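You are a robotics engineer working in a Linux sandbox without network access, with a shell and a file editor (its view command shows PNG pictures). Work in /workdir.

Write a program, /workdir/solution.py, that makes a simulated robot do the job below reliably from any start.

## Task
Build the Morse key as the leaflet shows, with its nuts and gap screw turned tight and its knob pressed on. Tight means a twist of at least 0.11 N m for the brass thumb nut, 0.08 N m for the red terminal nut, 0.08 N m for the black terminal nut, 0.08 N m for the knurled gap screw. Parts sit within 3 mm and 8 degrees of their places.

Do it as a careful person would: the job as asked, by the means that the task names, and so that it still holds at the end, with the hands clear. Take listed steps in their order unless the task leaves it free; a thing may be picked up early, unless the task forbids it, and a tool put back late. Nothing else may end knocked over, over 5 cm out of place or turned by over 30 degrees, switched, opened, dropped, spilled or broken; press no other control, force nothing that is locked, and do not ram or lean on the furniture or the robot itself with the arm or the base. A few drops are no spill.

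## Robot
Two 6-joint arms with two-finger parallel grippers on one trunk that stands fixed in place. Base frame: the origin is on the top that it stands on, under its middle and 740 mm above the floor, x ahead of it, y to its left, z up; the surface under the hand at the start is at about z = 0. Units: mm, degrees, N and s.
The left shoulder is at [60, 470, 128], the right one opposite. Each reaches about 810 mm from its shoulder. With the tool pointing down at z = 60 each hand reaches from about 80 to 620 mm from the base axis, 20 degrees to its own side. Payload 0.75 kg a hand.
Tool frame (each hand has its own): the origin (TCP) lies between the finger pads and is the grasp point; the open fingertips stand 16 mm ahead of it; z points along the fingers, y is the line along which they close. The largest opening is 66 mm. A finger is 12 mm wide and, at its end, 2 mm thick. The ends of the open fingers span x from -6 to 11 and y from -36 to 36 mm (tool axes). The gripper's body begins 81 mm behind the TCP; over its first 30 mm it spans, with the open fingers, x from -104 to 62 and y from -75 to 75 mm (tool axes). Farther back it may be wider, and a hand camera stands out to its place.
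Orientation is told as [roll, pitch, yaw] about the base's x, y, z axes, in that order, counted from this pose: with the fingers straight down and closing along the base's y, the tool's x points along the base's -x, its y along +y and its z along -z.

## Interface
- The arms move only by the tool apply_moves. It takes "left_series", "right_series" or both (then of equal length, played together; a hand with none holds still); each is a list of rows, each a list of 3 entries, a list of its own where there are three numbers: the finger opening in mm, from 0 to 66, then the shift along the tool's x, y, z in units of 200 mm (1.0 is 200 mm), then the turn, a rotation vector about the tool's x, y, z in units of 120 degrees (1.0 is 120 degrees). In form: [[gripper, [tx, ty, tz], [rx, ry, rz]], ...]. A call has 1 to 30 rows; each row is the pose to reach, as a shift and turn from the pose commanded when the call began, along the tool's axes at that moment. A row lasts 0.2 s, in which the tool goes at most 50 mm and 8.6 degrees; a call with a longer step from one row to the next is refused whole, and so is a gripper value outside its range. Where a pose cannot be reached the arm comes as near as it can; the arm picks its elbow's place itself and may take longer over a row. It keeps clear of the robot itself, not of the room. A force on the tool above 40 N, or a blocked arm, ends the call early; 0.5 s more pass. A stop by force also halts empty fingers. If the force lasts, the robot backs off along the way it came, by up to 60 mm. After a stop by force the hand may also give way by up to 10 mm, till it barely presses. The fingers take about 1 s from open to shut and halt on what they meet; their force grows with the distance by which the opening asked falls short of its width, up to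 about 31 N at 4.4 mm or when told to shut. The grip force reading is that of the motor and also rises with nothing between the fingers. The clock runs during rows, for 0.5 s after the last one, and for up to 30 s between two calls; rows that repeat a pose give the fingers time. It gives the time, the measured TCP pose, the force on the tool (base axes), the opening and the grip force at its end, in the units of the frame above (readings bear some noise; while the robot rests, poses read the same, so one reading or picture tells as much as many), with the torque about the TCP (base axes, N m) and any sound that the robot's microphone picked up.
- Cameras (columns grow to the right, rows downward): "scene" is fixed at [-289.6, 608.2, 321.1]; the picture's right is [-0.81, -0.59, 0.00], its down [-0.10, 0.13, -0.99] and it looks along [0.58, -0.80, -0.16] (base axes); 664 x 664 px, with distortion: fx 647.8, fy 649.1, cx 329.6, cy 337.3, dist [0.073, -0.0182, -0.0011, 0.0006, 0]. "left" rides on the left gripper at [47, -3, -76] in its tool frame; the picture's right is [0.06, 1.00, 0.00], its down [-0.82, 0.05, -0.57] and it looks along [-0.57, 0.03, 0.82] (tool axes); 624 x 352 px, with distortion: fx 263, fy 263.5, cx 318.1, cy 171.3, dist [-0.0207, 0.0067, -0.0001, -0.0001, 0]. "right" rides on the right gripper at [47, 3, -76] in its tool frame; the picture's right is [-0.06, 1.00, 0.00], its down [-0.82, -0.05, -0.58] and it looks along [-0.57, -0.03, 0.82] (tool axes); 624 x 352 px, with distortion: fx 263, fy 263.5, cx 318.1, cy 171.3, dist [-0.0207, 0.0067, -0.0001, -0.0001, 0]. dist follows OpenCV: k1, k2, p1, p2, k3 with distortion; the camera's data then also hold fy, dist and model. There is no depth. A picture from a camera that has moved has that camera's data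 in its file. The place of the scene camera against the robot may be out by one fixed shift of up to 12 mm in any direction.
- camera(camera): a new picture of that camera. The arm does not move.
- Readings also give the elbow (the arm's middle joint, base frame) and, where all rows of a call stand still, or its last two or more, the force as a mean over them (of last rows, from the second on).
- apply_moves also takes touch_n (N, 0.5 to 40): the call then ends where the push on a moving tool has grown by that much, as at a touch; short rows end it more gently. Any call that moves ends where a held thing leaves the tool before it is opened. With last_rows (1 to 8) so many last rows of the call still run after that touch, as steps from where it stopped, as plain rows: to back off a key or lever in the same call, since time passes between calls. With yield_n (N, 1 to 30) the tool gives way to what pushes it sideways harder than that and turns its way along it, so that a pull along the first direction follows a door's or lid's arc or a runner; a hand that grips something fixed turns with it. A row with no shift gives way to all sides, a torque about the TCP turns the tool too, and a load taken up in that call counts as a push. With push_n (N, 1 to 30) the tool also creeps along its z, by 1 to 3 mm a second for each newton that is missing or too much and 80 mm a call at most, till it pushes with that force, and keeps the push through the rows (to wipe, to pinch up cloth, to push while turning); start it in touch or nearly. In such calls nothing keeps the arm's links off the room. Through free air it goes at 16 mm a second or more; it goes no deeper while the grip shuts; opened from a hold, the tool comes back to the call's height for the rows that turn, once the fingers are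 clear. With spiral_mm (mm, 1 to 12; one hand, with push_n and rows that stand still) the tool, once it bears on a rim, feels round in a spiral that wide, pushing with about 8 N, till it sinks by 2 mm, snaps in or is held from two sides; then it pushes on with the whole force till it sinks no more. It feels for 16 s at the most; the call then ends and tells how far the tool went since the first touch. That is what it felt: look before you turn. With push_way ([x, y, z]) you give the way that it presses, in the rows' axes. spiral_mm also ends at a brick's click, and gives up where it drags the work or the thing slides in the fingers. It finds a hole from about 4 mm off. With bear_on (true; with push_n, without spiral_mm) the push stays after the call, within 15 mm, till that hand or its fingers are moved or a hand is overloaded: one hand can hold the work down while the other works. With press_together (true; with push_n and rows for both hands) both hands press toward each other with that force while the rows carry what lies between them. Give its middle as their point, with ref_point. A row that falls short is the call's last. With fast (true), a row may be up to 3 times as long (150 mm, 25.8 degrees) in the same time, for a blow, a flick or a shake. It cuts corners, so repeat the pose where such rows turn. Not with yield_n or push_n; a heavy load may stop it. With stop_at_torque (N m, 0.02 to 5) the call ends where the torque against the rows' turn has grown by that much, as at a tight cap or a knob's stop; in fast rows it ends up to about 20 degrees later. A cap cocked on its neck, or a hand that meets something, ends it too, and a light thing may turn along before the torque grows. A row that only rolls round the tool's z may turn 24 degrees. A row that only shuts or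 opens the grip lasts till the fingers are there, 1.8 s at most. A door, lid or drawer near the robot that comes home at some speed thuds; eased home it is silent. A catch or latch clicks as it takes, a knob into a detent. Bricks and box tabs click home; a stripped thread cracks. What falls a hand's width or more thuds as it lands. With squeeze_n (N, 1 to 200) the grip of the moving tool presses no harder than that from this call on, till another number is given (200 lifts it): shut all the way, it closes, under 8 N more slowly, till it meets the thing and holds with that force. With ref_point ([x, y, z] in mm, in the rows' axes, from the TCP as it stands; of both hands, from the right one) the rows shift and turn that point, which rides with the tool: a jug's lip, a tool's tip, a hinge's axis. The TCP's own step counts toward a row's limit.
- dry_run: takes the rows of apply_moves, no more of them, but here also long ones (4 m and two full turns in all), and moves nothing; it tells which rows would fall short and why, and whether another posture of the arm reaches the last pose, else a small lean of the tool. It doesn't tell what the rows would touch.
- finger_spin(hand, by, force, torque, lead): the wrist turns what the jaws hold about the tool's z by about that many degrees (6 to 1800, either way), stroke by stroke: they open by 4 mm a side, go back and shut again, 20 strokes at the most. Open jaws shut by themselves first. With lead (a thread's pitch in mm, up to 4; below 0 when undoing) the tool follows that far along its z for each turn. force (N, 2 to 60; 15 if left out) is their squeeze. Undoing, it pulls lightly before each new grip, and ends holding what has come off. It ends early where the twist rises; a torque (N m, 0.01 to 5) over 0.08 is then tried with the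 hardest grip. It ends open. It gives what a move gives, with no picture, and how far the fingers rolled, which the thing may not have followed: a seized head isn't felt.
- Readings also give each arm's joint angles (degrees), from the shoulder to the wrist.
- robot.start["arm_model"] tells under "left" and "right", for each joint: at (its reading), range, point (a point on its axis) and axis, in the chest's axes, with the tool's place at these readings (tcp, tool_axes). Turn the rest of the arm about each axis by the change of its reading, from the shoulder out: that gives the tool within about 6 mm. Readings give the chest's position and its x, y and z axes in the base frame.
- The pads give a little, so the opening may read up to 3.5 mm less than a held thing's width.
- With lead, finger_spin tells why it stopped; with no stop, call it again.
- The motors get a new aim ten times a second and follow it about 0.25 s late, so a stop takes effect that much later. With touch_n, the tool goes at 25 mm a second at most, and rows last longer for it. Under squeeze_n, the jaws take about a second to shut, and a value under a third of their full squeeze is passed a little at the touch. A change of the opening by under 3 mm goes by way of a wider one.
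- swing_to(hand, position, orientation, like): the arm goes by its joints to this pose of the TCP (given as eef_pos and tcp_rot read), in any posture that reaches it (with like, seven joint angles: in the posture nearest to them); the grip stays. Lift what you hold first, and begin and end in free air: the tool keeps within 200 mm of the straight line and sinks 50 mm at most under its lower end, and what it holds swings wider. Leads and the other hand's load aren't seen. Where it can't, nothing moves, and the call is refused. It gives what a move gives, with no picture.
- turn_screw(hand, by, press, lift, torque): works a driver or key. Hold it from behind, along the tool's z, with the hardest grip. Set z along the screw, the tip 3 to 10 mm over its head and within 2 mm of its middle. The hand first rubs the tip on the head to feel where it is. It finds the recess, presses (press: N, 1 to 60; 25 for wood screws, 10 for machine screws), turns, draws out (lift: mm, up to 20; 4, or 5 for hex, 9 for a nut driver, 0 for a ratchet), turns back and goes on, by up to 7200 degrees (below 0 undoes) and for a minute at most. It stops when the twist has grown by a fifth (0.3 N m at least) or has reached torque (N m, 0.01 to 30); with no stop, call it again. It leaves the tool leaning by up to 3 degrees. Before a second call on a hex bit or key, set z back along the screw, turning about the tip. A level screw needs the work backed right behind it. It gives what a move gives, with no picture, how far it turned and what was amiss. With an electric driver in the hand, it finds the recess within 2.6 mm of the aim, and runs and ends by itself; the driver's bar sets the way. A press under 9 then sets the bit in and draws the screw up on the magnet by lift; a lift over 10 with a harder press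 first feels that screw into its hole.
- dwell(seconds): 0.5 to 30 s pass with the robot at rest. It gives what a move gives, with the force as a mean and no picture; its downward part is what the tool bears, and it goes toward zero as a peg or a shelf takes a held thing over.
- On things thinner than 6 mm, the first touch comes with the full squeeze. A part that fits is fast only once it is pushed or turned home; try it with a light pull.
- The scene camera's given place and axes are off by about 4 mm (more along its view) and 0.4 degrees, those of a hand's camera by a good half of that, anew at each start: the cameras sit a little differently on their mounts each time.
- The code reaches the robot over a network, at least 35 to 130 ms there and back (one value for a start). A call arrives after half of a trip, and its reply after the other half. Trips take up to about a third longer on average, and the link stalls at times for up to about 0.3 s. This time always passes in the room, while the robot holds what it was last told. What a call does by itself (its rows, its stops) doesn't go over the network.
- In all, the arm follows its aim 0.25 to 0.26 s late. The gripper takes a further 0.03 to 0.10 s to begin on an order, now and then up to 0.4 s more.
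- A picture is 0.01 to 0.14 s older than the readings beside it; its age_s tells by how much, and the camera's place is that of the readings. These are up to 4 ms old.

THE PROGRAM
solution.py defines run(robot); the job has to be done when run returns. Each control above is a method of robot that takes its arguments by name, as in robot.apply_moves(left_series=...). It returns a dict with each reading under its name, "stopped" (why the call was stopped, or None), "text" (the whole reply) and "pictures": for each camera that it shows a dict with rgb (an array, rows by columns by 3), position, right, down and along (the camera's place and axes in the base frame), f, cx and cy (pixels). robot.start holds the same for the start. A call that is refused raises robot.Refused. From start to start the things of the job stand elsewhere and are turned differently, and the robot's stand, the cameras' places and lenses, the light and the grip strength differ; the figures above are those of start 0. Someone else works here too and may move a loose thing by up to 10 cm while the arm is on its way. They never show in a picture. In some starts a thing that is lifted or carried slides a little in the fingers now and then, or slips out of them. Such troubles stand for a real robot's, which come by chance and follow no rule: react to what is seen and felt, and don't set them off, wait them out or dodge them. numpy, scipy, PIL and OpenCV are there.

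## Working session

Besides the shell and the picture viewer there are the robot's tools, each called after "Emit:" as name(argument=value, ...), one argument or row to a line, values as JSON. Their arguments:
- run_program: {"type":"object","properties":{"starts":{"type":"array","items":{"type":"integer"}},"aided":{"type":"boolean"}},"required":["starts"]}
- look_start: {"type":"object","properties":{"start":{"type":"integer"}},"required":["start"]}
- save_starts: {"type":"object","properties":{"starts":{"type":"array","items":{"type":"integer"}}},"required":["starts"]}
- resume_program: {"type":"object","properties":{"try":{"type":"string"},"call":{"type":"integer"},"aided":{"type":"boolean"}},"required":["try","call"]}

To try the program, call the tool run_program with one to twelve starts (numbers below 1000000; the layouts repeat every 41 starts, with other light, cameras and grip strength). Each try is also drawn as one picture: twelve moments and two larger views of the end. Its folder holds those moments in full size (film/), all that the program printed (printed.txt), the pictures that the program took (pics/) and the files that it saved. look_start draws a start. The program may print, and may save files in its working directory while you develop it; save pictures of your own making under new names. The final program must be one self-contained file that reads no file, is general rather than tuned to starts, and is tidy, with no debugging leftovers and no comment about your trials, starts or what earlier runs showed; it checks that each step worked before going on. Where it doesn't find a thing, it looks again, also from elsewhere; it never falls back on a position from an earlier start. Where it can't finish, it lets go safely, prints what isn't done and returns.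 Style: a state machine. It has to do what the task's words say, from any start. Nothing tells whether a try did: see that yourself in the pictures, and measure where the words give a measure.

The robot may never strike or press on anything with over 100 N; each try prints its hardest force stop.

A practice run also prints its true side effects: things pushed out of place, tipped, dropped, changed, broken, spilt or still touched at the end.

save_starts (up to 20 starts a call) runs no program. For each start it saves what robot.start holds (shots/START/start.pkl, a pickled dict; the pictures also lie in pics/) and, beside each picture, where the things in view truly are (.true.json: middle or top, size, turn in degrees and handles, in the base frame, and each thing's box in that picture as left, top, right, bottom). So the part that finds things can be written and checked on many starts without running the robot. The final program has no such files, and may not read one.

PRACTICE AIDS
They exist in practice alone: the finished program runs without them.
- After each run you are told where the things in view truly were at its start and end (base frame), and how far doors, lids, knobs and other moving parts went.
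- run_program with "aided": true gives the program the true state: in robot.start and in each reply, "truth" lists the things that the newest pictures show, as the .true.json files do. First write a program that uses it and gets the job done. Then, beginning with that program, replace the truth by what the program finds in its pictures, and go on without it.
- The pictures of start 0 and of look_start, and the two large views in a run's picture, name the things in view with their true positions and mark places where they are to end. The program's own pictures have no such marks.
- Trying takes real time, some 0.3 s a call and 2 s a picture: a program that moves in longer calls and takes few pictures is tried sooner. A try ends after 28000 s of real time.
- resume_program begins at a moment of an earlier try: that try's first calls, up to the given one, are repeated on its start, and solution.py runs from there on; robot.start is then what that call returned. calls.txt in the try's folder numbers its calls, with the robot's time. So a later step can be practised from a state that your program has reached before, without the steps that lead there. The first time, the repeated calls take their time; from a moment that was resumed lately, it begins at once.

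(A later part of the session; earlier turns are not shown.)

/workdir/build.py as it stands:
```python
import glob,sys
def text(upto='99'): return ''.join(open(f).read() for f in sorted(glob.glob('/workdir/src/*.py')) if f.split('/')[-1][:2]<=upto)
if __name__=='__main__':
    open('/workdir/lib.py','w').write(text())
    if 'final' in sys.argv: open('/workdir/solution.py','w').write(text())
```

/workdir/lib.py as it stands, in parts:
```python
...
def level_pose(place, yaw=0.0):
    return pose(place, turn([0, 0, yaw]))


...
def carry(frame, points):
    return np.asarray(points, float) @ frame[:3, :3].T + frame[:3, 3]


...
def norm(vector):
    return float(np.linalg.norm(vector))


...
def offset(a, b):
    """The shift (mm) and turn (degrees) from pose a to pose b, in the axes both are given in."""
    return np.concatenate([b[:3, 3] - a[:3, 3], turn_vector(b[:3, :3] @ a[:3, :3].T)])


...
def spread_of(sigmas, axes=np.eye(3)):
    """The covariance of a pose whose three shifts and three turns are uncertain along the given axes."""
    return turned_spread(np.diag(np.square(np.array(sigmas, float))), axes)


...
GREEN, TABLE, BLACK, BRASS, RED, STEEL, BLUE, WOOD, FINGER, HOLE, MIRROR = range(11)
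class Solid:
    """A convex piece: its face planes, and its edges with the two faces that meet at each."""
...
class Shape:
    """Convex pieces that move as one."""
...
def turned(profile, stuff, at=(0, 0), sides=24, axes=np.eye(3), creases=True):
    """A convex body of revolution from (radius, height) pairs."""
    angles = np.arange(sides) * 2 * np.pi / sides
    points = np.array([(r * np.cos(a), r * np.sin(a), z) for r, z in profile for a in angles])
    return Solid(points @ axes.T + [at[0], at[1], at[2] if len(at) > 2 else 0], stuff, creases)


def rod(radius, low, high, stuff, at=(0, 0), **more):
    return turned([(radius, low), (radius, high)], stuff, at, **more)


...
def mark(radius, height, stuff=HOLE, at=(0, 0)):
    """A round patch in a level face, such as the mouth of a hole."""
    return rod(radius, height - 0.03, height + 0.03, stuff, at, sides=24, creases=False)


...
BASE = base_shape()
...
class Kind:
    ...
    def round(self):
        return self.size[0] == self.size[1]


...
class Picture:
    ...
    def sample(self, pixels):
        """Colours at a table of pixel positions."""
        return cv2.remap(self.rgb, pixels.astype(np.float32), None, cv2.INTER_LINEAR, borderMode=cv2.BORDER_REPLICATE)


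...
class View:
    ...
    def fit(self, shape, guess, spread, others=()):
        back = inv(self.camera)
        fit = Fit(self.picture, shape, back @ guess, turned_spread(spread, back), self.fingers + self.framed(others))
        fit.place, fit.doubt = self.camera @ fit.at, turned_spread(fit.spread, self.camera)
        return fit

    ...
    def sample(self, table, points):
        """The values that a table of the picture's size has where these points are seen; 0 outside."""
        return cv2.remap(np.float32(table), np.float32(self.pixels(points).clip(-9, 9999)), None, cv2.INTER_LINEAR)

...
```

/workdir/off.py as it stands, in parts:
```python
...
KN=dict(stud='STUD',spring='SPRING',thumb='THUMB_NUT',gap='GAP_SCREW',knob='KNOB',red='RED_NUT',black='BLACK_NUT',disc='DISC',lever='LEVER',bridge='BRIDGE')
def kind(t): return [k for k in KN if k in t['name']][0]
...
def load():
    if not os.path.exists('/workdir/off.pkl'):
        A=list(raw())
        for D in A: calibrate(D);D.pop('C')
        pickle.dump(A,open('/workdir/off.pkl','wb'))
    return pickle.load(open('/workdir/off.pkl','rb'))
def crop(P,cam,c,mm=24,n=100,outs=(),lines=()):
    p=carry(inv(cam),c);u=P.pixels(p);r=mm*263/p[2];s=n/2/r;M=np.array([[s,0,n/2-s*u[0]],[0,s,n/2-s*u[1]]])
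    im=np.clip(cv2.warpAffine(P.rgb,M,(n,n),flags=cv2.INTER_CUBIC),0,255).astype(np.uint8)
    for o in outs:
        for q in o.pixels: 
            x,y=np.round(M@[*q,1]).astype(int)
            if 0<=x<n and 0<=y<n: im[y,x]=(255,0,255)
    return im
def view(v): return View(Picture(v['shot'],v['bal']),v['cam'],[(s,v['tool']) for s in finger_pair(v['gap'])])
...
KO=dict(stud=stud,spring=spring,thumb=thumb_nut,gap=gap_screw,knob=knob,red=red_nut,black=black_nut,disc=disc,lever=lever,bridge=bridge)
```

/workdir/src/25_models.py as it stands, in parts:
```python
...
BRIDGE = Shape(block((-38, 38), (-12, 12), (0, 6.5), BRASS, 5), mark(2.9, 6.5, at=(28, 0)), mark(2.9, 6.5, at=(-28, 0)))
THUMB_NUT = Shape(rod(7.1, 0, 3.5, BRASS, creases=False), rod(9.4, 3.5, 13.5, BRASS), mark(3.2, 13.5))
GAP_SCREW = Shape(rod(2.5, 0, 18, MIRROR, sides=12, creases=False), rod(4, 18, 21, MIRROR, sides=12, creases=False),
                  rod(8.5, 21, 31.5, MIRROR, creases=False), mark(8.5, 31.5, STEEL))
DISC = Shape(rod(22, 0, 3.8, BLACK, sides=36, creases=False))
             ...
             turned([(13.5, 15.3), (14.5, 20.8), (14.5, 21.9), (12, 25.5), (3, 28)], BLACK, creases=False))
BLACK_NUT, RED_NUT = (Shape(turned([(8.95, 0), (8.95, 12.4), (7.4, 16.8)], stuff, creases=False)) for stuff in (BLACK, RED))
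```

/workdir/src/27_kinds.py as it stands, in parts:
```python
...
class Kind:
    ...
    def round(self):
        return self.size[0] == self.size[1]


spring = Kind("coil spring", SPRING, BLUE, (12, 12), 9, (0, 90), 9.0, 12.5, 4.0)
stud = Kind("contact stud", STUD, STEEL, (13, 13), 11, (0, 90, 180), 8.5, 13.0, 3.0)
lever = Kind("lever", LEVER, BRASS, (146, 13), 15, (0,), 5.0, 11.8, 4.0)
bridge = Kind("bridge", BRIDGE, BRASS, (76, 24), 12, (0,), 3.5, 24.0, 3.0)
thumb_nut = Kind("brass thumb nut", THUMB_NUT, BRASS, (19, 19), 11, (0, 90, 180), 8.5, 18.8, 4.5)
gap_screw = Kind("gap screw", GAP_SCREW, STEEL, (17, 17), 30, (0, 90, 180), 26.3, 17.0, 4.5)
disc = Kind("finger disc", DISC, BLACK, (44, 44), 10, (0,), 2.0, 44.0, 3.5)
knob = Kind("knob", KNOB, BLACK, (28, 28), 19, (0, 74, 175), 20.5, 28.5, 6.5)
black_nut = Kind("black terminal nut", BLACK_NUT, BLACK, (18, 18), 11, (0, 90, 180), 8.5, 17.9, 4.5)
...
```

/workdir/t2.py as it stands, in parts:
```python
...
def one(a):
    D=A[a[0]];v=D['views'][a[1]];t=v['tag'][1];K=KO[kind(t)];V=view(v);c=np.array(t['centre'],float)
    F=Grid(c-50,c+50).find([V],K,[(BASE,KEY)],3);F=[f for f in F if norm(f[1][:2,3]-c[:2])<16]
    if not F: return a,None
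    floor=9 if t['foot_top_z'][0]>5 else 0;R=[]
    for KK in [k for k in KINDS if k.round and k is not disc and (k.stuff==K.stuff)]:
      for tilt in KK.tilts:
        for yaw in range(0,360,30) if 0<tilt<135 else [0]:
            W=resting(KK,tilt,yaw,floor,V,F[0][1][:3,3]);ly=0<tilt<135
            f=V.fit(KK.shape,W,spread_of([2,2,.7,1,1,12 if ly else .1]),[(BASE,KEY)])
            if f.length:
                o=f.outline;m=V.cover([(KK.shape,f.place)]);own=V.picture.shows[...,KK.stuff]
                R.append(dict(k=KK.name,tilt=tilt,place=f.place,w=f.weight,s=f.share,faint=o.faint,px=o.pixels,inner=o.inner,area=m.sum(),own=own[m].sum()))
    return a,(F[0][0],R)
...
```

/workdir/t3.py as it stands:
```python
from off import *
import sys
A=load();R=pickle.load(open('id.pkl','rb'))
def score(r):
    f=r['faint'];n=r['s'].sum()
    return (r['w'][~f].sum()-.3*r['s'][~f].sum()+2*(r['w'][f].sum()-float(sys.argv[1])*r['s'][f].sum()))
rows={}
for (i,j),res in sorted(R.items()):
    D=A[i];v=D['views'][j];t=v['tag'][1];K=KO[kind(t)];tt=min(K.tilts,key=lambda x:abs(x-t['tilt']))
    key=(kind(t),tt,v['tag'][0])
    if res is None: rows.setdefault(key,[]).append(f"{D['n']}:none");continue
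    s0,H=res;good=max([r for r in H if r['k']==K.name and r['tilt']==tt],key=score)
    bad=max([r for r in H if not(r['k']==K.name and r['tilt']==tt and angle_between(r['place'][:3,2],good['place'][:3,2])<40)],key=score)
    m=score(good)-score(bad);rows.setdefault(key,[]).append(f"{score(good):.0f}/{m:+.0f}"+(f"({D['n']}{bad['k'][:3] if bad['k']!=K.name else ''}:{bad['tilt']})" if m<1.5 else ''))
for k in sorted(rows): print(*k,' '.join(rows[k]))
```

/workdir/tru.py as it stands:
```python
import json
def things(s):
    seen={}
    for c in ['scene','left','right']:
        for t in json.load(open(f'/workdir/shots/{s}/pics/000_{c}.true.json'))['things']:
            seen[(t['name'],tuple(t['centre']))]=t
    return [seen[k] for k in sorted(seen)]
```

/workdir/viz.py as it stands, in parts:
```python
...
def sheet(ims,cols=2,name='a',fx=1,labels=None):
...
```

View /workdir/pics/a.png

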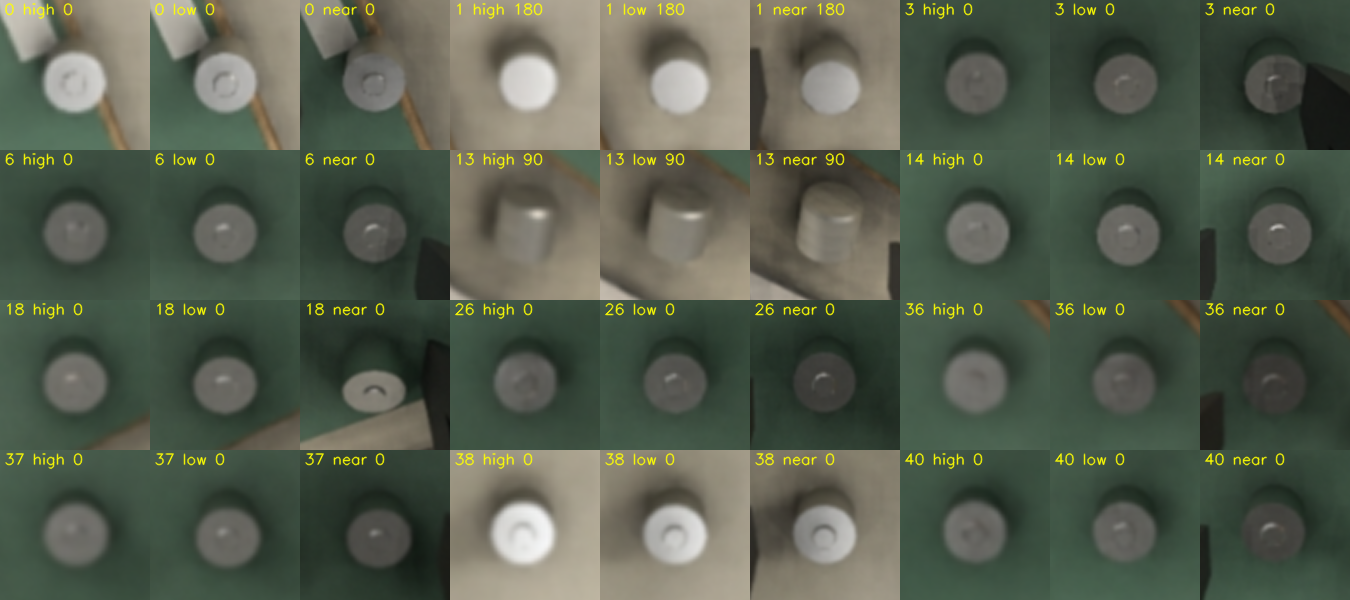

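```bash
cd /workdir && export OMP_NUM_THREADS=1 OPENBLAS_NUM_THREADS=1 && cat > t.py <<'E'
from off import *
import sys
A=load();ims=[];L=[]
for D in A:
    for v in D['views']:
        if isinstance(v['tag'],tuple) and v['tag'][0]=='near' and (kind(v['tag'][1])=='thumb' or v['tag'][1]['tilt']>5):
            t=v['tag'][1];V=view(v);ims.append(crop(V.picture,V.camera,np.array(t['centre'],float),22,150));L.append(f"{D['n']} {kind(t)} {t['tilt']}")
viz.sheet(ims,9,labels=L)
E
python3 t.py; for b in 0.12 0.18 0.24; do echo $b; python3 t3.py $b | grep '^thumb' | sed 's/([0-9]*:180)/*/g' | cut -c1-260; done
```

```text
0.12
thumb 0 high 4/-8* 11/-5* 18/-4* 6/-8* 13/-6* 11/-10* 13/-8* 14/-3* 14/-5* 11/-8* 13/-7* 12/-2* 10/-10* 6/-2* 11/-9* -3/-6(37:90) 14/-6* 14/-5* 14/-4* 12/-7* 14/-4*
thumb 0 low -4/-6(37:90)
thumb 0 near 4/-13* 10/-5* 26/+6 6/-16* 24/+7 21/-6* 21/-0* 23/-0* 22/+11 25/+2 22/-3* 8/-13* 24/+7 6/-1* 15/-1* -8/-8(37:90) 22/-0* 26/+11 22/+4 22/+8 25/+8
thumb 90 high 11/+7 19/+12 8/+5
thumb 90 low 8/+6 19/+14 9/+7
thumb 90 near 8/+6 12/+2 12/+12
0.18
thumb 0 high 2/-10* 9/-7* 16/-5* 4/-9* 10/-7* 8/-11* 10/-10* 11/-5* 11/-7* 8/-9* 11/-8* 10/-3* 7/-11* 4/-3* 9/-11* -5/-8(37:90) 12/-8* 11/-7* 11/-6* 10/-9* 12/-5*
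thumb 0 low -7/-7(37:90)
thumb 0 near -0/-15* 6/-7* 22/+4 2/-18* 20/+5 17/-8* 17/-2* 19/-2* 18/+9 21/+0* 18/-5* 4/-15* 20/+5 1/-4* 11/-4* -12/-10(37:90) 18/-3* 22/+9 18/+2 18/+6 21/+6
thumb 90 high 11/+8 18/+12 6/+5
thumb 90 low 7/+6 17/+14 6/+6
thumb 90 near 7/+6 8/+1(3:90) 9/+11
0.24
thumb 0 high -1/-11* 6/-8* 13/-6* 1/-11* 8/-8* 6/-12* 8/-11* 9/-6* 9/-8* 6/-10* 8/-10* 7/-5* 5/-13* 1/-5* 6/-12* -8/-9(37:90) 9/-9* 9/-8* 9/-7* 8/-10* 9/-7*
thumb 0 low -10/-9(37:90)
thumb 0 near -4/-18* 2/-9* 18/+2 -2/-20* 16/+3 13/-10* 13/-5* 15/-5* 14/+6 17/-2* 14/-7* -1/-17* 16/+3 -3/-6* 7/-6* -16/-12(37:90) 13/-5* 18/+7 14/-0* 14/+4 16/+3
thumb 90 high 11/+9 17/+12 4/+4
thumb 90 low 5/+7 16/+14 3/+4
thumb 90 near 5/+7 6/+2 5/+9
```

View /workdir/pics/a.png

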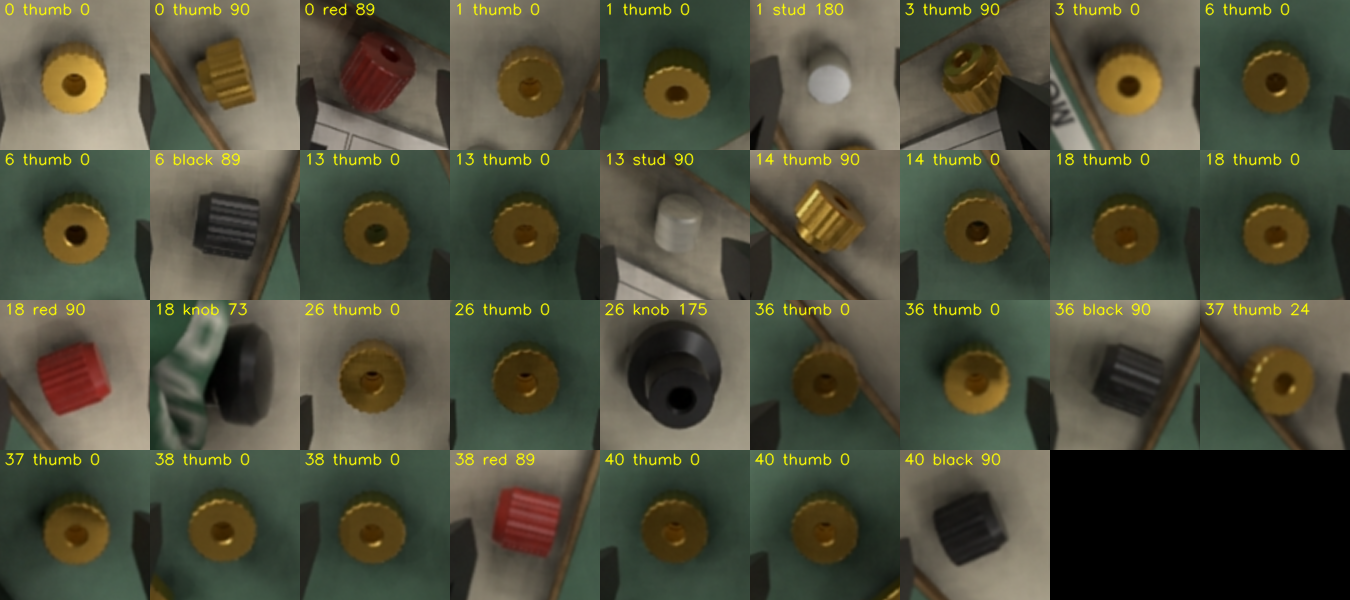

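```bash
cd /workdir && export OMP_NUM_THREADS=1 OPENBLAS_NUM_THREADS=1 && python3 - <<'E'
import re
p='src/25_models.py';s=open(p).read()
s=s.replace('''THUMB_NUT = Shape(rod(7.1, 0, 3.5, BRASS, creases=False), rod(9.4, 3.5, 13.5, BRASS), mark(3.2, 13.5))''',
'''THUMB_NUT = Shape(rod(7.1, 0, 3.5, MIRROR, creases=False), rod(9.4, 3.5, 13.5, MIRROR, creases=False),
                  mark(9.4, 13.5, BRASS), mark(3.2, 13.55), mark(9.4, 3.5, BRASS), mark(7.1, 0, BRASS), mark(3.2, -0.05))''')
s=s.replace('''BLACK_NUT, RED_NUT = (Shape(turned([(8.95, 0), (8.95, 12.4), (7.4, 16.8)], stuff, creases=False)) for stuff in (BLACK, RED))''',
'''BLACK_NUT, RED_NUT = (Shape(turned([(8.95, 0), (8.95, 12.4), (7.4, 16.8)], stuff, creases=False), mark(3.0, 0))
                      for stuff in (BLACK, RED))''')
open(p,'w').write(s)
p='src/27_kinds.py';s=open(p).read()
s=s.replace('''        return self.size[0] == self.size[1]
''','''        return self.size[0] == self.size[1]

    @cached_property
    def lying(self):
        """Its shape when it lies: polished sides mirror the floor only while they stand upright."""
        return Shape(*(Solid(solid.points, self.stuff if solid.stuff == MIRROR else solid.stuff, False)
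                       for solid in self.shape.solids if solid.stuff == HOLE or np.ptp(solid.points[:, 2]) > 1))

    def shape_at(self, at):
        return self.lying if abs(at[2, 2]) < 0.6 else self.shape
''')
open(p,'w').write(s)
p='t2.py';s=open(p).read()
s=s.replace("f=V.fit(KK.shape,W,","f=V.fit(KK.shape_at(W),W,")
open(p,'w').write(s)
E
python3 build.py && python3 t2.py && python3 t3.py 0.06 | grep -v '^spring\|^knob 0\|^gap' | cut -c1-260
```

```text
228 60.1612446308136
black 0 high 17/+5 15/+4 15/+5 16/+3 17/+3 16/+4 15/+6 12/+3 12/+4
black 0 near 16/+9 22/+11 20/+10 14/+8 22/+11 24/+9 39/+15 12/+7 17/+6
black 90 high 17/+6 11/+3 16/+5
black 90 low 21/+7 12/+4 20/+8
black 90 near 27/+12 12/+3 25/+12
knob 74 high 2/+1(18bla:90)
knob 74 low -5/-7(18bla:90)
knob 74 near -10/-11(18bla:90)
knob 175 high 18/+13
knob 175 low 24/+25
knob 175 near 32/+34
red 0 high 16/+5 16/+1(3:180) 18/+4 16/+6 19/+1(14:180) 15/+4 8/+2 16/+4 13/+3
red 0 near 28/+14 21/+8 27/+9 28/+15 25/+6 26/+12 22/+13 27/+8 24/+9
red 90 high 19/+6 21/+6 20/+6
red 90 low 28/+11 25/+8 26/+9
red 90 near 27/+16 29/+13 30/+10
stud 0 high 14/-0(0:180) 20/-0(3:180) 18/-0(6:180) 20/-1(14:180) 20/-1(18:180) 18/-1(26:180) 18/-1(36:180) 17/-1(37:180) 18/-1(38:180) 18/-0(40:180)
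stud 0 low 18/+0(0:180) 24/-1(3:180) 23/-0(6:180) 23/-2(14:180) 23/-1(18:180) 22/-0(26:180) 21/-0(36:180) 20/-3(37:180) 23/-1(38:180) 21/-0(40:180)
stud 0 near 19/+3 24/-0(3:180) 27/+1(6:180) 28/-3(14:180) 20/-1(18:180) 15/+0(26:180) -9/-4(36gap:180) 20/-6(37:180) 29/+1(38:180) 15/+0(40:180)
stud 90 high -2/-5(13:0)
stud 90 low -5/-8(13gap:180)
stud 90 near -11/-10(13gap:180)
stud 180 high 6/-2(1:0)
stud 180 low 3/-2(1:0)
stud 180 near 3/-2(1:0)
thumb 0 high 7/-5(0:180) 14/-2(1:180) 13/+0(1:180) 9/-3(3:180) 16/-2(6:180) 10/-5(6:180) 12/-5(13:180) 15/-1(13:180) 14/-2(14:180) 11/-4(18:180) 13/-3(18:180) 19/+4 12/-4(26:180) 12/+3 8/-3(36:180) 5/+2 11/-1(37:180) 16/-0(38:180) 15/-2(38:180) 13/-3(40:180) 1
thumb 0 low -0/-3(37:90)
thumb 0 near 12/-0(0:180) 16/+3 19/+7 7/-3(3:180) 19/+9 14/-1(6:180) 15/+4 17/+3 23/+14 15/+3 15/+2 19/+3 25/+13 20/+9 13/+4 -4/-5(37:90) 12/+3 18/+13 16/+8 18/+9 21/+11
thumb 90 high 12/+8 11/+4 6/+2
thumb 90 low 9/+8 10/+4 8/+5
thumb 90 near 11/+10 8/+2 11/+6
```

```bash
cd /workdir && export OMP_NUM_THREADS=1 OPENBLAS_NUM_THREADS=1 && cat > t4.py <<'E'
"sequential fusion vs truth"
from off import *
import sys
A=load();KEY=level_pose((349,-60,9),-90);rows={};ims=[];L=[]
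for D in A:
    for t in D['things']:
        if t['tilt']>5 or kind(t) not in sys.argv[1:]: continue
        vs=[v for v in D['views'] if isinstance(v['tag'],tuple) and v['tag'][1] is t or isinstance(v['tag'],tuple) and v['tag'][1]==t]
        if not vs: continue
        K=KO[kind(t)];T=level_pose((*t['centre'][:2],t['foot_top_z'][0]),t['yaw']);W=T.copy();S=spread_of([3,3,3,.3,.3,.1 if K.round else 3]);qs=[]
        for v in vs:
            V=view(v);f=V.fit(K.shape,W,S+spread_of([.5,.5,.4,.1,.1,.1]),[(BASE,KEY)]);W,S=f.place,f.doubt;qs.append(f.quality)
        if f.length: ims.append(crop(V.picture,V.camera,carry(W,[0,0,K.grip]),K.size[0]*.6+6,150,[f.outline]));L.append(f"{D['n']} {f.quality:.2f}")
        rows.setdefault(kind(t),[]).append([*offset(T,W)[:3],np.sqrt(S[2,2]),*qs[:1],qs[-1],offset(T,W)[5]])
for k,r in rows.items():
    r=np.array(r);print(k,'mean',r.mean(0),'sd',r[:,:3].std(0),'z',r[:,2].round(1),'minq',r[:,4:6].min(0))
viz.sheet(ims[:36],9,labels=L[:36])
E
python3 t4.py thumb disc lever bridge spring stud gap knob red black; python3 t4.py thumb disc >/dev/null
```

```text
stud mean [-0.06  0.09  0.87  0.98  0.69  0.54 -0.  ] sd [0.21 0.37 0.76] z [-0.1  0.6  0.5  1.7  0.8  0.4  0.8  2.7  0.6  0.6] minq [0.62 0.27]
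spring mean [ 0.29 -0.03 -0.69  1.27  0.57  0.5  -0.  ] sd [0.48 0.37 0.59] z [-0.9 -1.   0.1 -1.3 -0.1  0.7 -1.1 -0.9 -0.7 -0.6 -1.1 -1.3] minq [0.43 0.36]
lever mean [ 0.61  0.09 -1.5   0.57  0.45  0.45  0.11] sd [0.23 0.27 0.37] z [-1.9 -1.3 -1.3 -1.2 -2.4 -1.8 -1.2 -1.5 -0.9 -1.4 -1.4 -1.5] minq [0.38 0.38]
bridge mean [ 0.89 -0.36 -1.54  0.76  0.49  0.49 -0.29] sd [0.75 0.26 1.79] z [-0.5 -1.3 -0.9 -1.6 -1.5  0.3 -6.7 -0.9 -0.5 -0.8 -3.5 -0.6] minq [0.4 0.4]
disc mean [-0.   -0.13 -0.33  0.84  0.75  0.75 -0.  ] sd [0.13 0.17 0.39] z [-0.  -0.6 -0.8  0.4 -0.8 -0.5 -0.1 -0.2  0.2 -0.2 -0.5 -0.8] minq [0.64 0.64]
thumb mean [ 0.41  0.01 -1.73  0.81  0.44  0.37  0.  ] sd [0.66 0.97 1.02] z [-4.3 -0.3 -1.9 -3.6 -2.7 -1.1 -2.1 -1.7 -0.3 -1.8 -2.1 -1.  -2.5 -0.9 -2.3 -2.1 -0.6 -1.3 -1.2 -0.7] minq [0.39 0.34]
gap mean [-0.84 -0.16  1.59  0.77  0.57  0.43  0.  ] sd [0.6  0.54 1.5 ] z [ 2.6  0.4 -0.2  2.2  2.   1.2  2.1 -1.8  3.9  1.   2.7  3. ] minq [0.46 0.3 ]
knob mean [ 0.03  0.58 -0.11  0.52  0.75  0.61  0.  ] sd [0.66 0.92 0.74] z [ 1.7  0.1 -0.3 -0.3  0.1  0.2 -1.   0.1 -0.5 -1.1] minq [0.6 0.5]
black mean [0.04 0.27 0.01 0.83 0.73 0.65 0.  ] sd [0.26 0.28 0.38] z [ 0.1 -0.5 -0.6  0.1  0.2  0.5 -0.2  0.4  0.2] minq [0.64 0.52]
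red mean [0.07 0.59 0.33 0.79 0.74 0.75 0.  ] sd [0.56 0.58 0.83] z [-0.2  1.2  1.3 -0.9  1.5  0.3 -0.6  0.6 -0.2] minq [0.54 0.66]
```

View /workdir/pics/a.png

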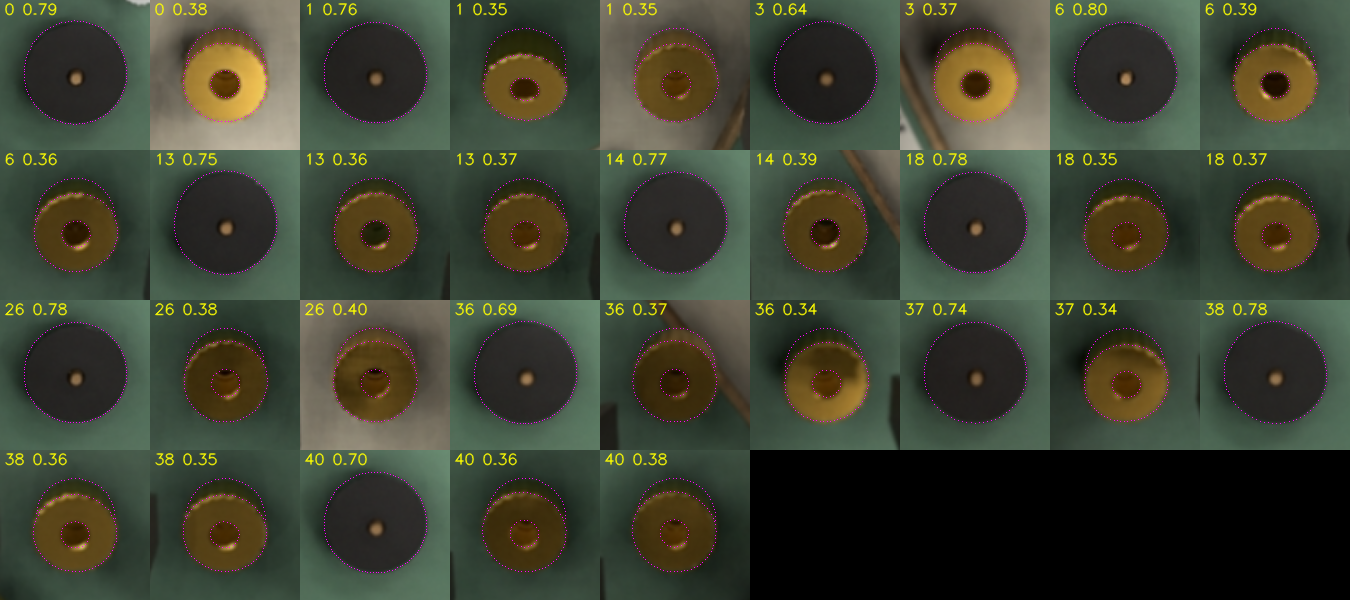

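```bash
cd /workdir && export OMP_NUM_THREADS=1 OPENBLAS_NUM_THREADS=1 && sed -i 's/rod(9.4, 3.5, 13.5, MIRROR/rod(9.3, 3.5, 13.5, MIRROR/; s/mark(9.4, 13.5, BRASS)/mark(9.3, 13.5, BRASS)/; s/mark(9.4, 3.5, BRASS)/mark(9.3, 3.5, BRASS)/; s/rod(8.5, 21, 31.5, MIRROR/rod(8.6, 21, 31.5, MIRROR/; s/mark(8.5, 31.5, STEEL)/mark(8.6, 31.5, STEEL)/' src/25_models.py && python3 build.py && cat > t.py <<'E'
import tru,numpy as np
from off import kind,KN
R=[];seen=0
for s in range(41):
    T=[t for t in tru.things(s) if any(k in t['name'] for k in KN) and 'morse' not in t['name']]
    S=[t for t in T if kind(t) not in('lever','bridge','disc')];seen+=len(S)
    for a in S:
        c=np.array(a['centre'][:2])
        for b in T:
            if b is a: continue
            d=c-b['centre'][:2]
            if kind(b) in('lever','bridge'): g=np.linalg.norm(np.maximum(np.abs(d)-[b['size'][1]/2,b['size'][0]/2],0))
            else: g=np.linalg.norm(d)-b['size'][0]/2
            R.append((g-a['size'][0]/2,s,kind(a),kind(b)))
        R.append((np.linalg.norm(np.maximum(np.abs(c-[349,-60])-[46,100],0))-a['size'][0]/2,s,kind(a),'base'))
        R.append((np.linalg.norm(c-[345,-212])-9-a['size'][0]/2,s,kind(a),'holder'))
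        if a['tilt']>5 or c[0]<90 or c[0]>530 or abs(c[1])>370 or c[1]>225: print(s,kind(a),a['centre'],a['yaw'],a['tilt'],end=' | ')
print(seen,'of',41*8);R.sort();print([(round(r[0]),*r[1:]) for r in R[:45]])
E
python3 t.py
```

```text
0 thumb [200.0, -172.0, 9.0] 78.0 90 | 0 red [549.0, -126.0, 9.0] -91.0 89 | 1 stud [192.0, 5.0, 7.0] 95.0 180 | 2 red [66.0, -259.0, 9.0] -74.0 0 | 3 thumb [547.0, 112.0, 9.0] -90.0 90 | 6 black [379.0, -369.0, 9.0] -179.0 89 | 10 thumb [58.0, 75.0, 7.0] -34.0 0 | 11 spring [543.0, -32.0, 7.0] 155.0 0 | 13 stud [548.0, -70.0, 6.0] -62.0 90 | 14 thumb [270.0, 238.0, 9.0] 6.0 90 | 15 thumb [284.0, 246.0, 7.0] 172.0 0 | 16 black [59.0, -139.0, 9.0] 176.0 0 | 18 knob [407.0, -433.0, 12.0] 0.0 73 | 18 red [193.0, -224.0, 8.0] 80.0 90 | 22 gap [539.0, -69.0, 16.0] -178.0 0 | 22 red [302.0, -371.0, 9.0] 89.0 0 | 23 thumb [202.0, -110.0, 9.0] -93.0 90 | 26 knob [169.0, -333.0, 13.0] 1.0 175 | 35 stud [247.0, 243.0, 7.0] 58.0 0 | 36 black [279.0, -369.0, 8.0] 179.0 90 | 36 spring [204.0, 226.0, 7.0] 7.0 0 | 37 thumb [343.0, 235.0, 9.0] 52.0 24 | 38 red [370.0, -368.0, 9.0] -3.0 89 | 40 black [189.0, -284.0, 8.0] -104.0 90 | 327 of 328
[(3, 27, 'knob', 'holder'), (6, 32, 'knob', 'holder'), (10, 11, 'knob', 'holder'), (10, 8, 'red', 'holder'), (13, 23, 'black', 'disc'), (14, 7, 'stud', 'lever'), (14, 10, 'spring', 'base'), (14, 24, 'gap', 'base'), (14, 30, 'gap', 'lever'), (15, 4, 'thumb', 'bridge'), (15, 13, 'black', 'base'), (15, 31, 'red', 'base'), (16, 25, 'spring', 'base'), (16, 18, 'spring', 'base'), (16, 23, 'stud', 'base'), (16, 25, 'thumb', 'bridge'), (16, 38, 'thumb', 'bridge'), (17, 0, 'gap', 'disc'), (17, 2, 'stud', 'lever'), (17, 33, 'red', 'base'), (17, 37, 'knob', 'base'), (17, 1, 'red', 'disc'), (18, 12, 'spring', 'lever'), (18, 28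, 'gap', 'bridge'), (18, 40, 'thumb', 'bridge'), (18, 33, 'spring', 'bridge'), (18, 3, 'stud', 'base'), (18, 28, 'black', 'base'), (18, 1, 'thumb', 'lever'), (18, 21, 'gap', 'base'), (18, 23, 'thumb', 'base'), (18, 28, 'spring', 'bridge'), (18, 31, 'thumb', 'bridge'), (18, 35, 'black', 'lever'), (18, 38, 'gap', 'base'), (19, 32, 'thumb', 'lever'), (19, 2, 'gap', 'disc'), (20, 19, 'stud', 'lever'), (20, 21, 'thumb', 'lever'), (20, 31, 'spring', 'base'), (20, 14, 'black', 'base'), (20, 34, 'black', 'holder'), (21, 27, 'red', 'base'), (21, 5, 'red', 'holder'), (21, 17, 'gap', 'holder')]
```

```bash
cd /workdir && ls runs runs/012* | head -80 | tr '\n' ' '; for r in 010 012 014; do echo; echo "== $r"; grep -h 'down\|placed\|part in key\|held\|^gap' runs/$r*/printed.txt | cut -c1-150 | tail -22; done; echo; grep -h -i 'down\|push\|snap\|placed' runs/02[34]*/printed.txt | cut -c1-170 | tail -40
```

```text
runs: 004_start0 005_start0 006_start0 006_start1 007_start0 008_start0 009_start15 010_start15 011_start15 012_start15 013_start15 014_start15 015_start15 016_start15 017_start15 018_start15 019_start15 020_start15 021_start15 022_start15 023_start15 024_start15 025_start0 025_start1 026_start13 026_start14 026_start18 026_start26 026_start3 026_start36 026_start37 026_start38 026_start40 026_start6  runs/012_start15: calls.txt ck_46.pkl ck_52.pkl ck_61.pkl ck_74.pkl ck_80.pkl film film.png log.pkl pics printed.txt solution.py v032.png v034.png v038.png v041.png v045.png v048.png v052.png v054.png v056.png v060.png v063.png v070.png v076.png v080.png 
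== 010

== 012
gap 12.1 10.3
held [-0.09 -0.25 20.5 ] tips [-0.12  0.2   4.9 ]
 part in key [57.48 -0.69 37.96] [-0.86 -0.5  74.56] H [ 0.11 -0.2  20.46]
 part in key [56.35  0.36 27.87] [-0.18 -0.37 74.8 ] H [-0.02 -0.19 20.43]
 part in key [56.09 -0.43 27.43] [-0.18 -0.33 74.7 ] H [-0.02 -0.19 20.43]
down stopped in row 4 (right hand): the force on the tool changed [-1.4, -1.4, -1.4]
 part in key [55.42 -0.38 25.22] [-0.1  -0.41 74.7 ] H [-0.02 -0.19 20.43]
 part in key [55.44  0.01 25.3 ] [-0.02 -0.47 74.66] H [-0.06 -0.19 20.41]
placed [56.5   0.19 22.6 ] [ 0.55 -0.7   0.  ]
gap 11.8 16.7
held [-1.5  -0.35 14.25] tips [ 1.19 -0.36 -1.63]
 part in key [11.49 -1.89 54.55] [-0.25 -0.14 -0.01] H [-1.39 -0.3  13.91]
 part in key [10.42 -1.17 44.17] [-0.08  3.25 -0.3 ] H [-1.64 -0.3  13.66]
 part in key [ 8.96  0.12 46.68] [ 0.17 -0.23 -0.21] H [-1.64 -0.3  13.66]
down stopped in row 7 (right hand): the force on the tool changed [-4.5, -7.5, -2.5]
 part in key [ 8.53  0.21 42.04] [-0.04 -0.12 -0.08] H [-1.64 -0.3  13.66]
 part in key [ 8.11 -1.09 42.43] [-0.05  1.37 -0.03] H [-1.62 -0.3  13.54]
placed [10.69 -0.52 36.52] [ 0.36  1.77 -0.79]

== 014
gap 23.3 17.3
held [-0.74  0.02 16.13] tips [-0.89 -0.01  0.2 ]
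 part in key [-14.03   2.22  86.85] [ 0.13 -0.45 90.28] H [-0.72  0.03 16.2 ]
 part in key [-16.93   0.2   72.95] [ 0.1   0.88 90.08] H [-0.64  0.01 16.17]
 part in key [-15.89   0.05  66.09] [-0.29  0.92 89.95] H [-0.64  0.01 16.17]
down  [0.7, -6.1, 2.8]
 part in key [-16.28  -0.44  61.  ] [-0.16  1.07 89.87] H [-0.64  0.01 16.17]
down  [-0.8, -0.9, 12.1]
 part in key [-16.01   0.68  49.14] [ 0.08  0.63 89.91] H [-0.64  0.01 16.17]
 part in key [-16.28   0.33  49.38] [ 0.13  0.52 89.98] H [-0.51  0.04 15.99]
placed [-16.26   0.58  48.39] [-1.08  0.9  90.21]
gap 0.2 8.9
held [ -5.03   2.49 109.34] tips [-1.18  3.31 93.84]
 part in key [24.27 71.87 57.46] [ -1.1    0.39 178.03] H [ -4.87   2.49 109.35]
 part in key [24.06 71.85 57.42] [ -1.11   0.37 178.03] H [ -4.73   2.49 109.36]
 part in key [23.76 71.96 57.22] [ -1.11   0.37 178.03] H [ -4.73   2.49 109.36]
down  [6.4, 7.1, 4.8]
 part in key [23.64 71.98 47.77] [ -1.57   0.68 178.01] H [ -4.73   2.49 109.36]
down  [6.1, 6.6, 1.6]
 part in key [24.68 71.09 38.05] [ -2.18   1.3  177.99] H [ -4.73   2.49 109.36]
 part in key [24.69 70.74 38.02] [ -2.14  -0.62 178.03] H [ -4.49   2.46 109.39]

down  [0.7, 0.6, 4.7]
down  [-0.2, 0.0, 2.5]
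down  [0.6, 2.5, 5.9]
down  [-0.3, -1.3, 10.7]
placed [70.09 -0.48 45.31] [-2.81 -0.01 -0.04]
down  [-0.1, 0.8, 3.6]
down  [1.5, 1.0, 3.9]
down  [1.3, 2.6, 6.7]
down  [0.6, 0.1, 17.8]
down  [-2.1, -2.1, 18.8]
down  [-0.8, -1.5, 16.4]
down  [-0.8, -3.0, 26.0]
 51.8 Tz 0.07 F [0.8, 0.6, 12.2] 27.5 [69.6   2.16 63.02] ['heard: snap'] TRUE [ 350. -130.   72.] 163.0 0
placed [70.77 -0.67 48.72] [ 1.49 -0.41 -0.01]
down  [1.8, 2.5, 3.8]
down  [1.3, 1.7, 3.4]
down  [1.6, 4.4, 10.5]
placed [-84.25 -32.21  27.47] [ 0.47 -0.26 -0.03]
```

```bash
cd /workdir && cat runs/024*/solution.py; cut -c1-200 runs/024*/printed.txt | grep -v '^ base' | head -24; echo; cat runs/023*/solution.py | head -30;  grep -A1 'down' runs/023*/printed.txt | cut -c1-150 | sed -n 1,45p
```

```text
import sys;sys.path.insert(0,'/workdir')
from exp import *
def script(x,rec):
    a=x.A['right'];a.set_gap(0,squeeze_n=200,rests=2)
    for d in (10,3,2,2,2,2): a.shift([0,0,-d],2);x.rep(a,'','key knob')
    a.set_gap(0,squeeze_n=6,rests=2)
    for d in (10,10,10,10,10): a.shift([0,0,d],2);x.rep(a,'','key knob');x.true('key base')
    x.leave(a,40);checkpoint(x,rec)
    x.pick(a,RED_NUT,thing(15,'red term',0,x=x),4,18,0,squeeze=15);x.seat=pose((-84,-32,27.5));checkpoint(x,rec)
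    x.hover(a,x.seat,43,0);checkpoint(x,rec)
    for d in (6,4,4): x.down(a,d);x.look(a,base=False);x.true('red term')
    x.screw(a,(-84,-32),'red term',strokes=10);x.leave(a,27);checkpoint(x,rec)
def run(robot): main(robot,script,('023_start15',367))
 51.8 Tz -0.02 F [0.5, 0.9, 4.1] 27.5 [70.44  1.49 69.18]  TRUE [ 349. -131.   78.] 163.0 0
 51.8 Tz 0.01 F [0.4, 0.6, 3.3] 27.5 [70.36  1.29 66.57]  TRUE [ 349. -131.   75.] 163.0 0
 51.8 Tz -0.01 F [0.6, 0.9, 5.1] 27.5 [70.57  1.09 65.07]  TRUE [ 349. -131.   74.] 163.0 0
 51.9 Tz 0.02 F [-0.8, 0.3, 7.2] 27.5 [70.05  1.33 64.35]  TRUE [ 349. -131.   73.] 163.0 0
 51.9 Tz -0.05 F [0.1, 0.3, 10.3] 27.5 [69.73  1.86 64.03]  TRUE [ 350. -130.   73.] 163.0 0
 51.8 Tz 0.07 F [0.8, 0.6, 12.2] 27.5 [69.6   2.16 63.02] ['heard: snap'] TRUE [ 350. -130.   72.] 163.0 0
 52.0 Tz -0.02 F [-3.1, -2.1, -2.7] 27.8 [70.55 -0.55 63.2 ]  TRUE [ 348. -130.   73.] 163.0 1
TRUE [349. -60.  43.] -90.0 0
 51.8 Tz 0.0 F [-1.3, 1.3, -3.9] 28.3 [70.05 -2.08 68.27] ['heard: pop'] TRUE [ 346. -130.   77.] 162.0 2
TRUE [349. -60.  43.] -90.0 0
 51.7 Tz 0.04 F [0.9, 2.5, -6.1] 27.8 [70.37 -2.6  75.24]  TRUE [ 346. -130.   83.] 163.0 2
TRUE [349. -60.  43.] -90.0 0
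 51.8 Tz -0.05 F [0.4, 2.0, -6.8] 27.8 [72.37 -1.09 82.6 ]  TRUE [ 347. -132.   91.] 162.0 2
TRUE [349. -60.  43.] -90.0 0
 51.8 Tz 0.0 F [1.2, 1.8, -5.6] 27.8 [72.25 -1.28 92.18]  TRUE [ 347. -132.  100.] 162.0 2
TRUE [349. -60.  43.] -90.0 0
 see q 0.05 135 moved [-0.67  0.24 -0.78 -0.42 -1.49 -0.01] sd [1.12 1.08 2.59 3.17 3.2 ]
placed [70.77 -0.67 48.72] [ 1.49 -0.41 -0.01]
[ck 394  t=None]
 see q 0.6 121 moved [ 0.61 -0.6  -0.21  0.   -0.    0.  ] sd [0.3  0.16 0.62 0.1  0.1 ]
settle 2 miss [ 1.32  0.79 -2.31] [ 0.1  -0.02 -0.06]
 see q 0.65 147 moved [-0.14  0.21 -0.19  0.    0.    0.  ] sd [0.27 0.13 0.51 0.1  0.1 ]
settle 3 miss [ 0.08 -0.26 -0.54] [-0.47  0.51 -0.35]
gap 16.6 15.1

import sys;sys.path.insert(0,'/workdir')
from exp import *
def script(x,rec):
    a=x.A['right']
    for d in (6,6,6,5): x.down(a,d)
    x.rehold(a);x.true('disc');x.leave(a,54);x.true('disc');checkpoint(x,rec)
    x.pick(a,KNOB,thing(15,'key knob',0,x=x),14,29,0,squeeze=20);x.seat=pose((71,0,49.5));checkpoint(x,rec)
    x.hover(a,x.seat,66,0);checkpoint(x,rec)
    for d in (6,6,6,6,6,8,8): x.down(a,d);x.look(a,base=False);x.true('key knob');x.true('key lever')
    x.rehold(a);checkpoint(x,rec)
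def run(robot): main(robot,script,('022_start15',341))
down  [0.7, 0.6, 4.7]
 part in key [69.54 -0.68 60.56] [-2.4   0.25  0.43] H [-1.18 -0.04 13.39]
down  [-0.2, 0.0, 2.5]
 part in key [69.99 -0.21 53.96] [-2.51  0.15  0.52] H [-1.18 -0.04 13.39]
down  [0.6, 2.5, 5.9]
 part in key [69.8   0.12 48.64] [-2.4   0.24  0.52] H [-1.18 -0.04 13.39]
down  [-0.3, -1.3, 10.7]
 part in key [69.45  0.88 47.8 ] [-2.21  0.44  0.83] H [-1.18 -0.04 13.39]
--
down  [-0.1, 0.8, 3.6]
 part in key [71.06 -0.34 61.41] [   0.86    0.9  -107.1 ] H [ 1.61 -0.05 28.61]
--
down  [1.5, 1.0, 3.9]
 part in key [70.74 -0.09 55.23] [   0.88    0.73 -107.01] H [ 1.61 -0.05 28.61]
--
down  [1.3, 2.6, 6.7]
 part in key [70.22  0.02 50.27] [   0.75    1.13 -107.02] H [ 1.61 -0.05 28.61]
--
down  [0.6, 0.1, 17.8]
 part in key [69.7   1.29 49.55] [   0.64    1.95 -106.91] H [ 1.61 -0.05 28.61]
--
down  [-2.1, -2.1, 18.8]
 part in key [69.51  2.7  46.71] [   0.6     2.27 -107.01] H [ 1.61 -0.05 28.61]
--
down  [-0.8, -1.5, 16.4]
 part in key [70.    3.43 36.62] [   0.61    2.11 -107.03] H [ 1.61 -0.05 28.61]
--
down  [-0.8, -3.0, 26.0]
 part in key [69.76  4.   36.26] [   0.55    2.6  -107.02] H [ 1.61 -0.05 28.61]
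```

```bash
cd /workdir && export OMP_NUM_THREADS=1 OPENBLAS_NUM_THREADS=1 && cat > t.py <<'E'
from off import *
A=load();KEY=level_pose((349,-60,9),-90)
def rough(V,at,h,r):
    g=np.mgrid[-r:r:21j,-r:r:21j].reshape(2,-1).T;g=g[np.hypot(*g.T)<r]
    b=np.log(V.sample(V.picture.rgb.sum(2)+30,carry(at,np.c_[g,np.full(len(g),h)])[None])[0])
    T=np.c_[np.ones(len(g)),g,g**2,g[:,0]*g[:,1]];res=b-T@np.linalg.lstsq(T,b,rcond=None)[0]
    return 100*np.percentile(np.abs(res),96)
for k,h in(('stud',11),('gap',31.5)):
  for tag in('low','near'):
    o=[]
    for D in A:
        for v in D['views']:
            if isinstance(v['tag'],tuple) and kind(v['tag'][1])==k and v['tag'][0]==tag and v['tag'][1]['tilt'] in(0,180):
                t=v['tag'][1];V=view(v);W=level_pose((*t['centre'][:2],t['foot_top_z'][0]+(2 if t['tilt'] else 0)));f=V.fit(KO[k].shape,W,spread_of([2,2,1,.3,.3,.1]))
                o.append(f"{rough(V,f.place,h,4.2):.1f}"+('*' if t['tilt'] else ''))
    print(k,tag,*o)
E
python3 t.py
```

```text
stud low 12.7 0.7* 9.3 14.1 14.0 13.4 13.6 7.9 10.4 12.5 10.1
stud near 12.1 1.1* 15.3 17.2 23.1 21.3 21.1 18.7 15.8 18.4 23.9
gap low 0.6 0.5 0.8 0.7 1.2 0.6 0.9 0.7 1.5 0.7 1.0 0.9
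gap near 1.4 1.8 1.4 1.2 0.8 1.0 1.2 0.9 1.4 1.2 1.1 1.1
```

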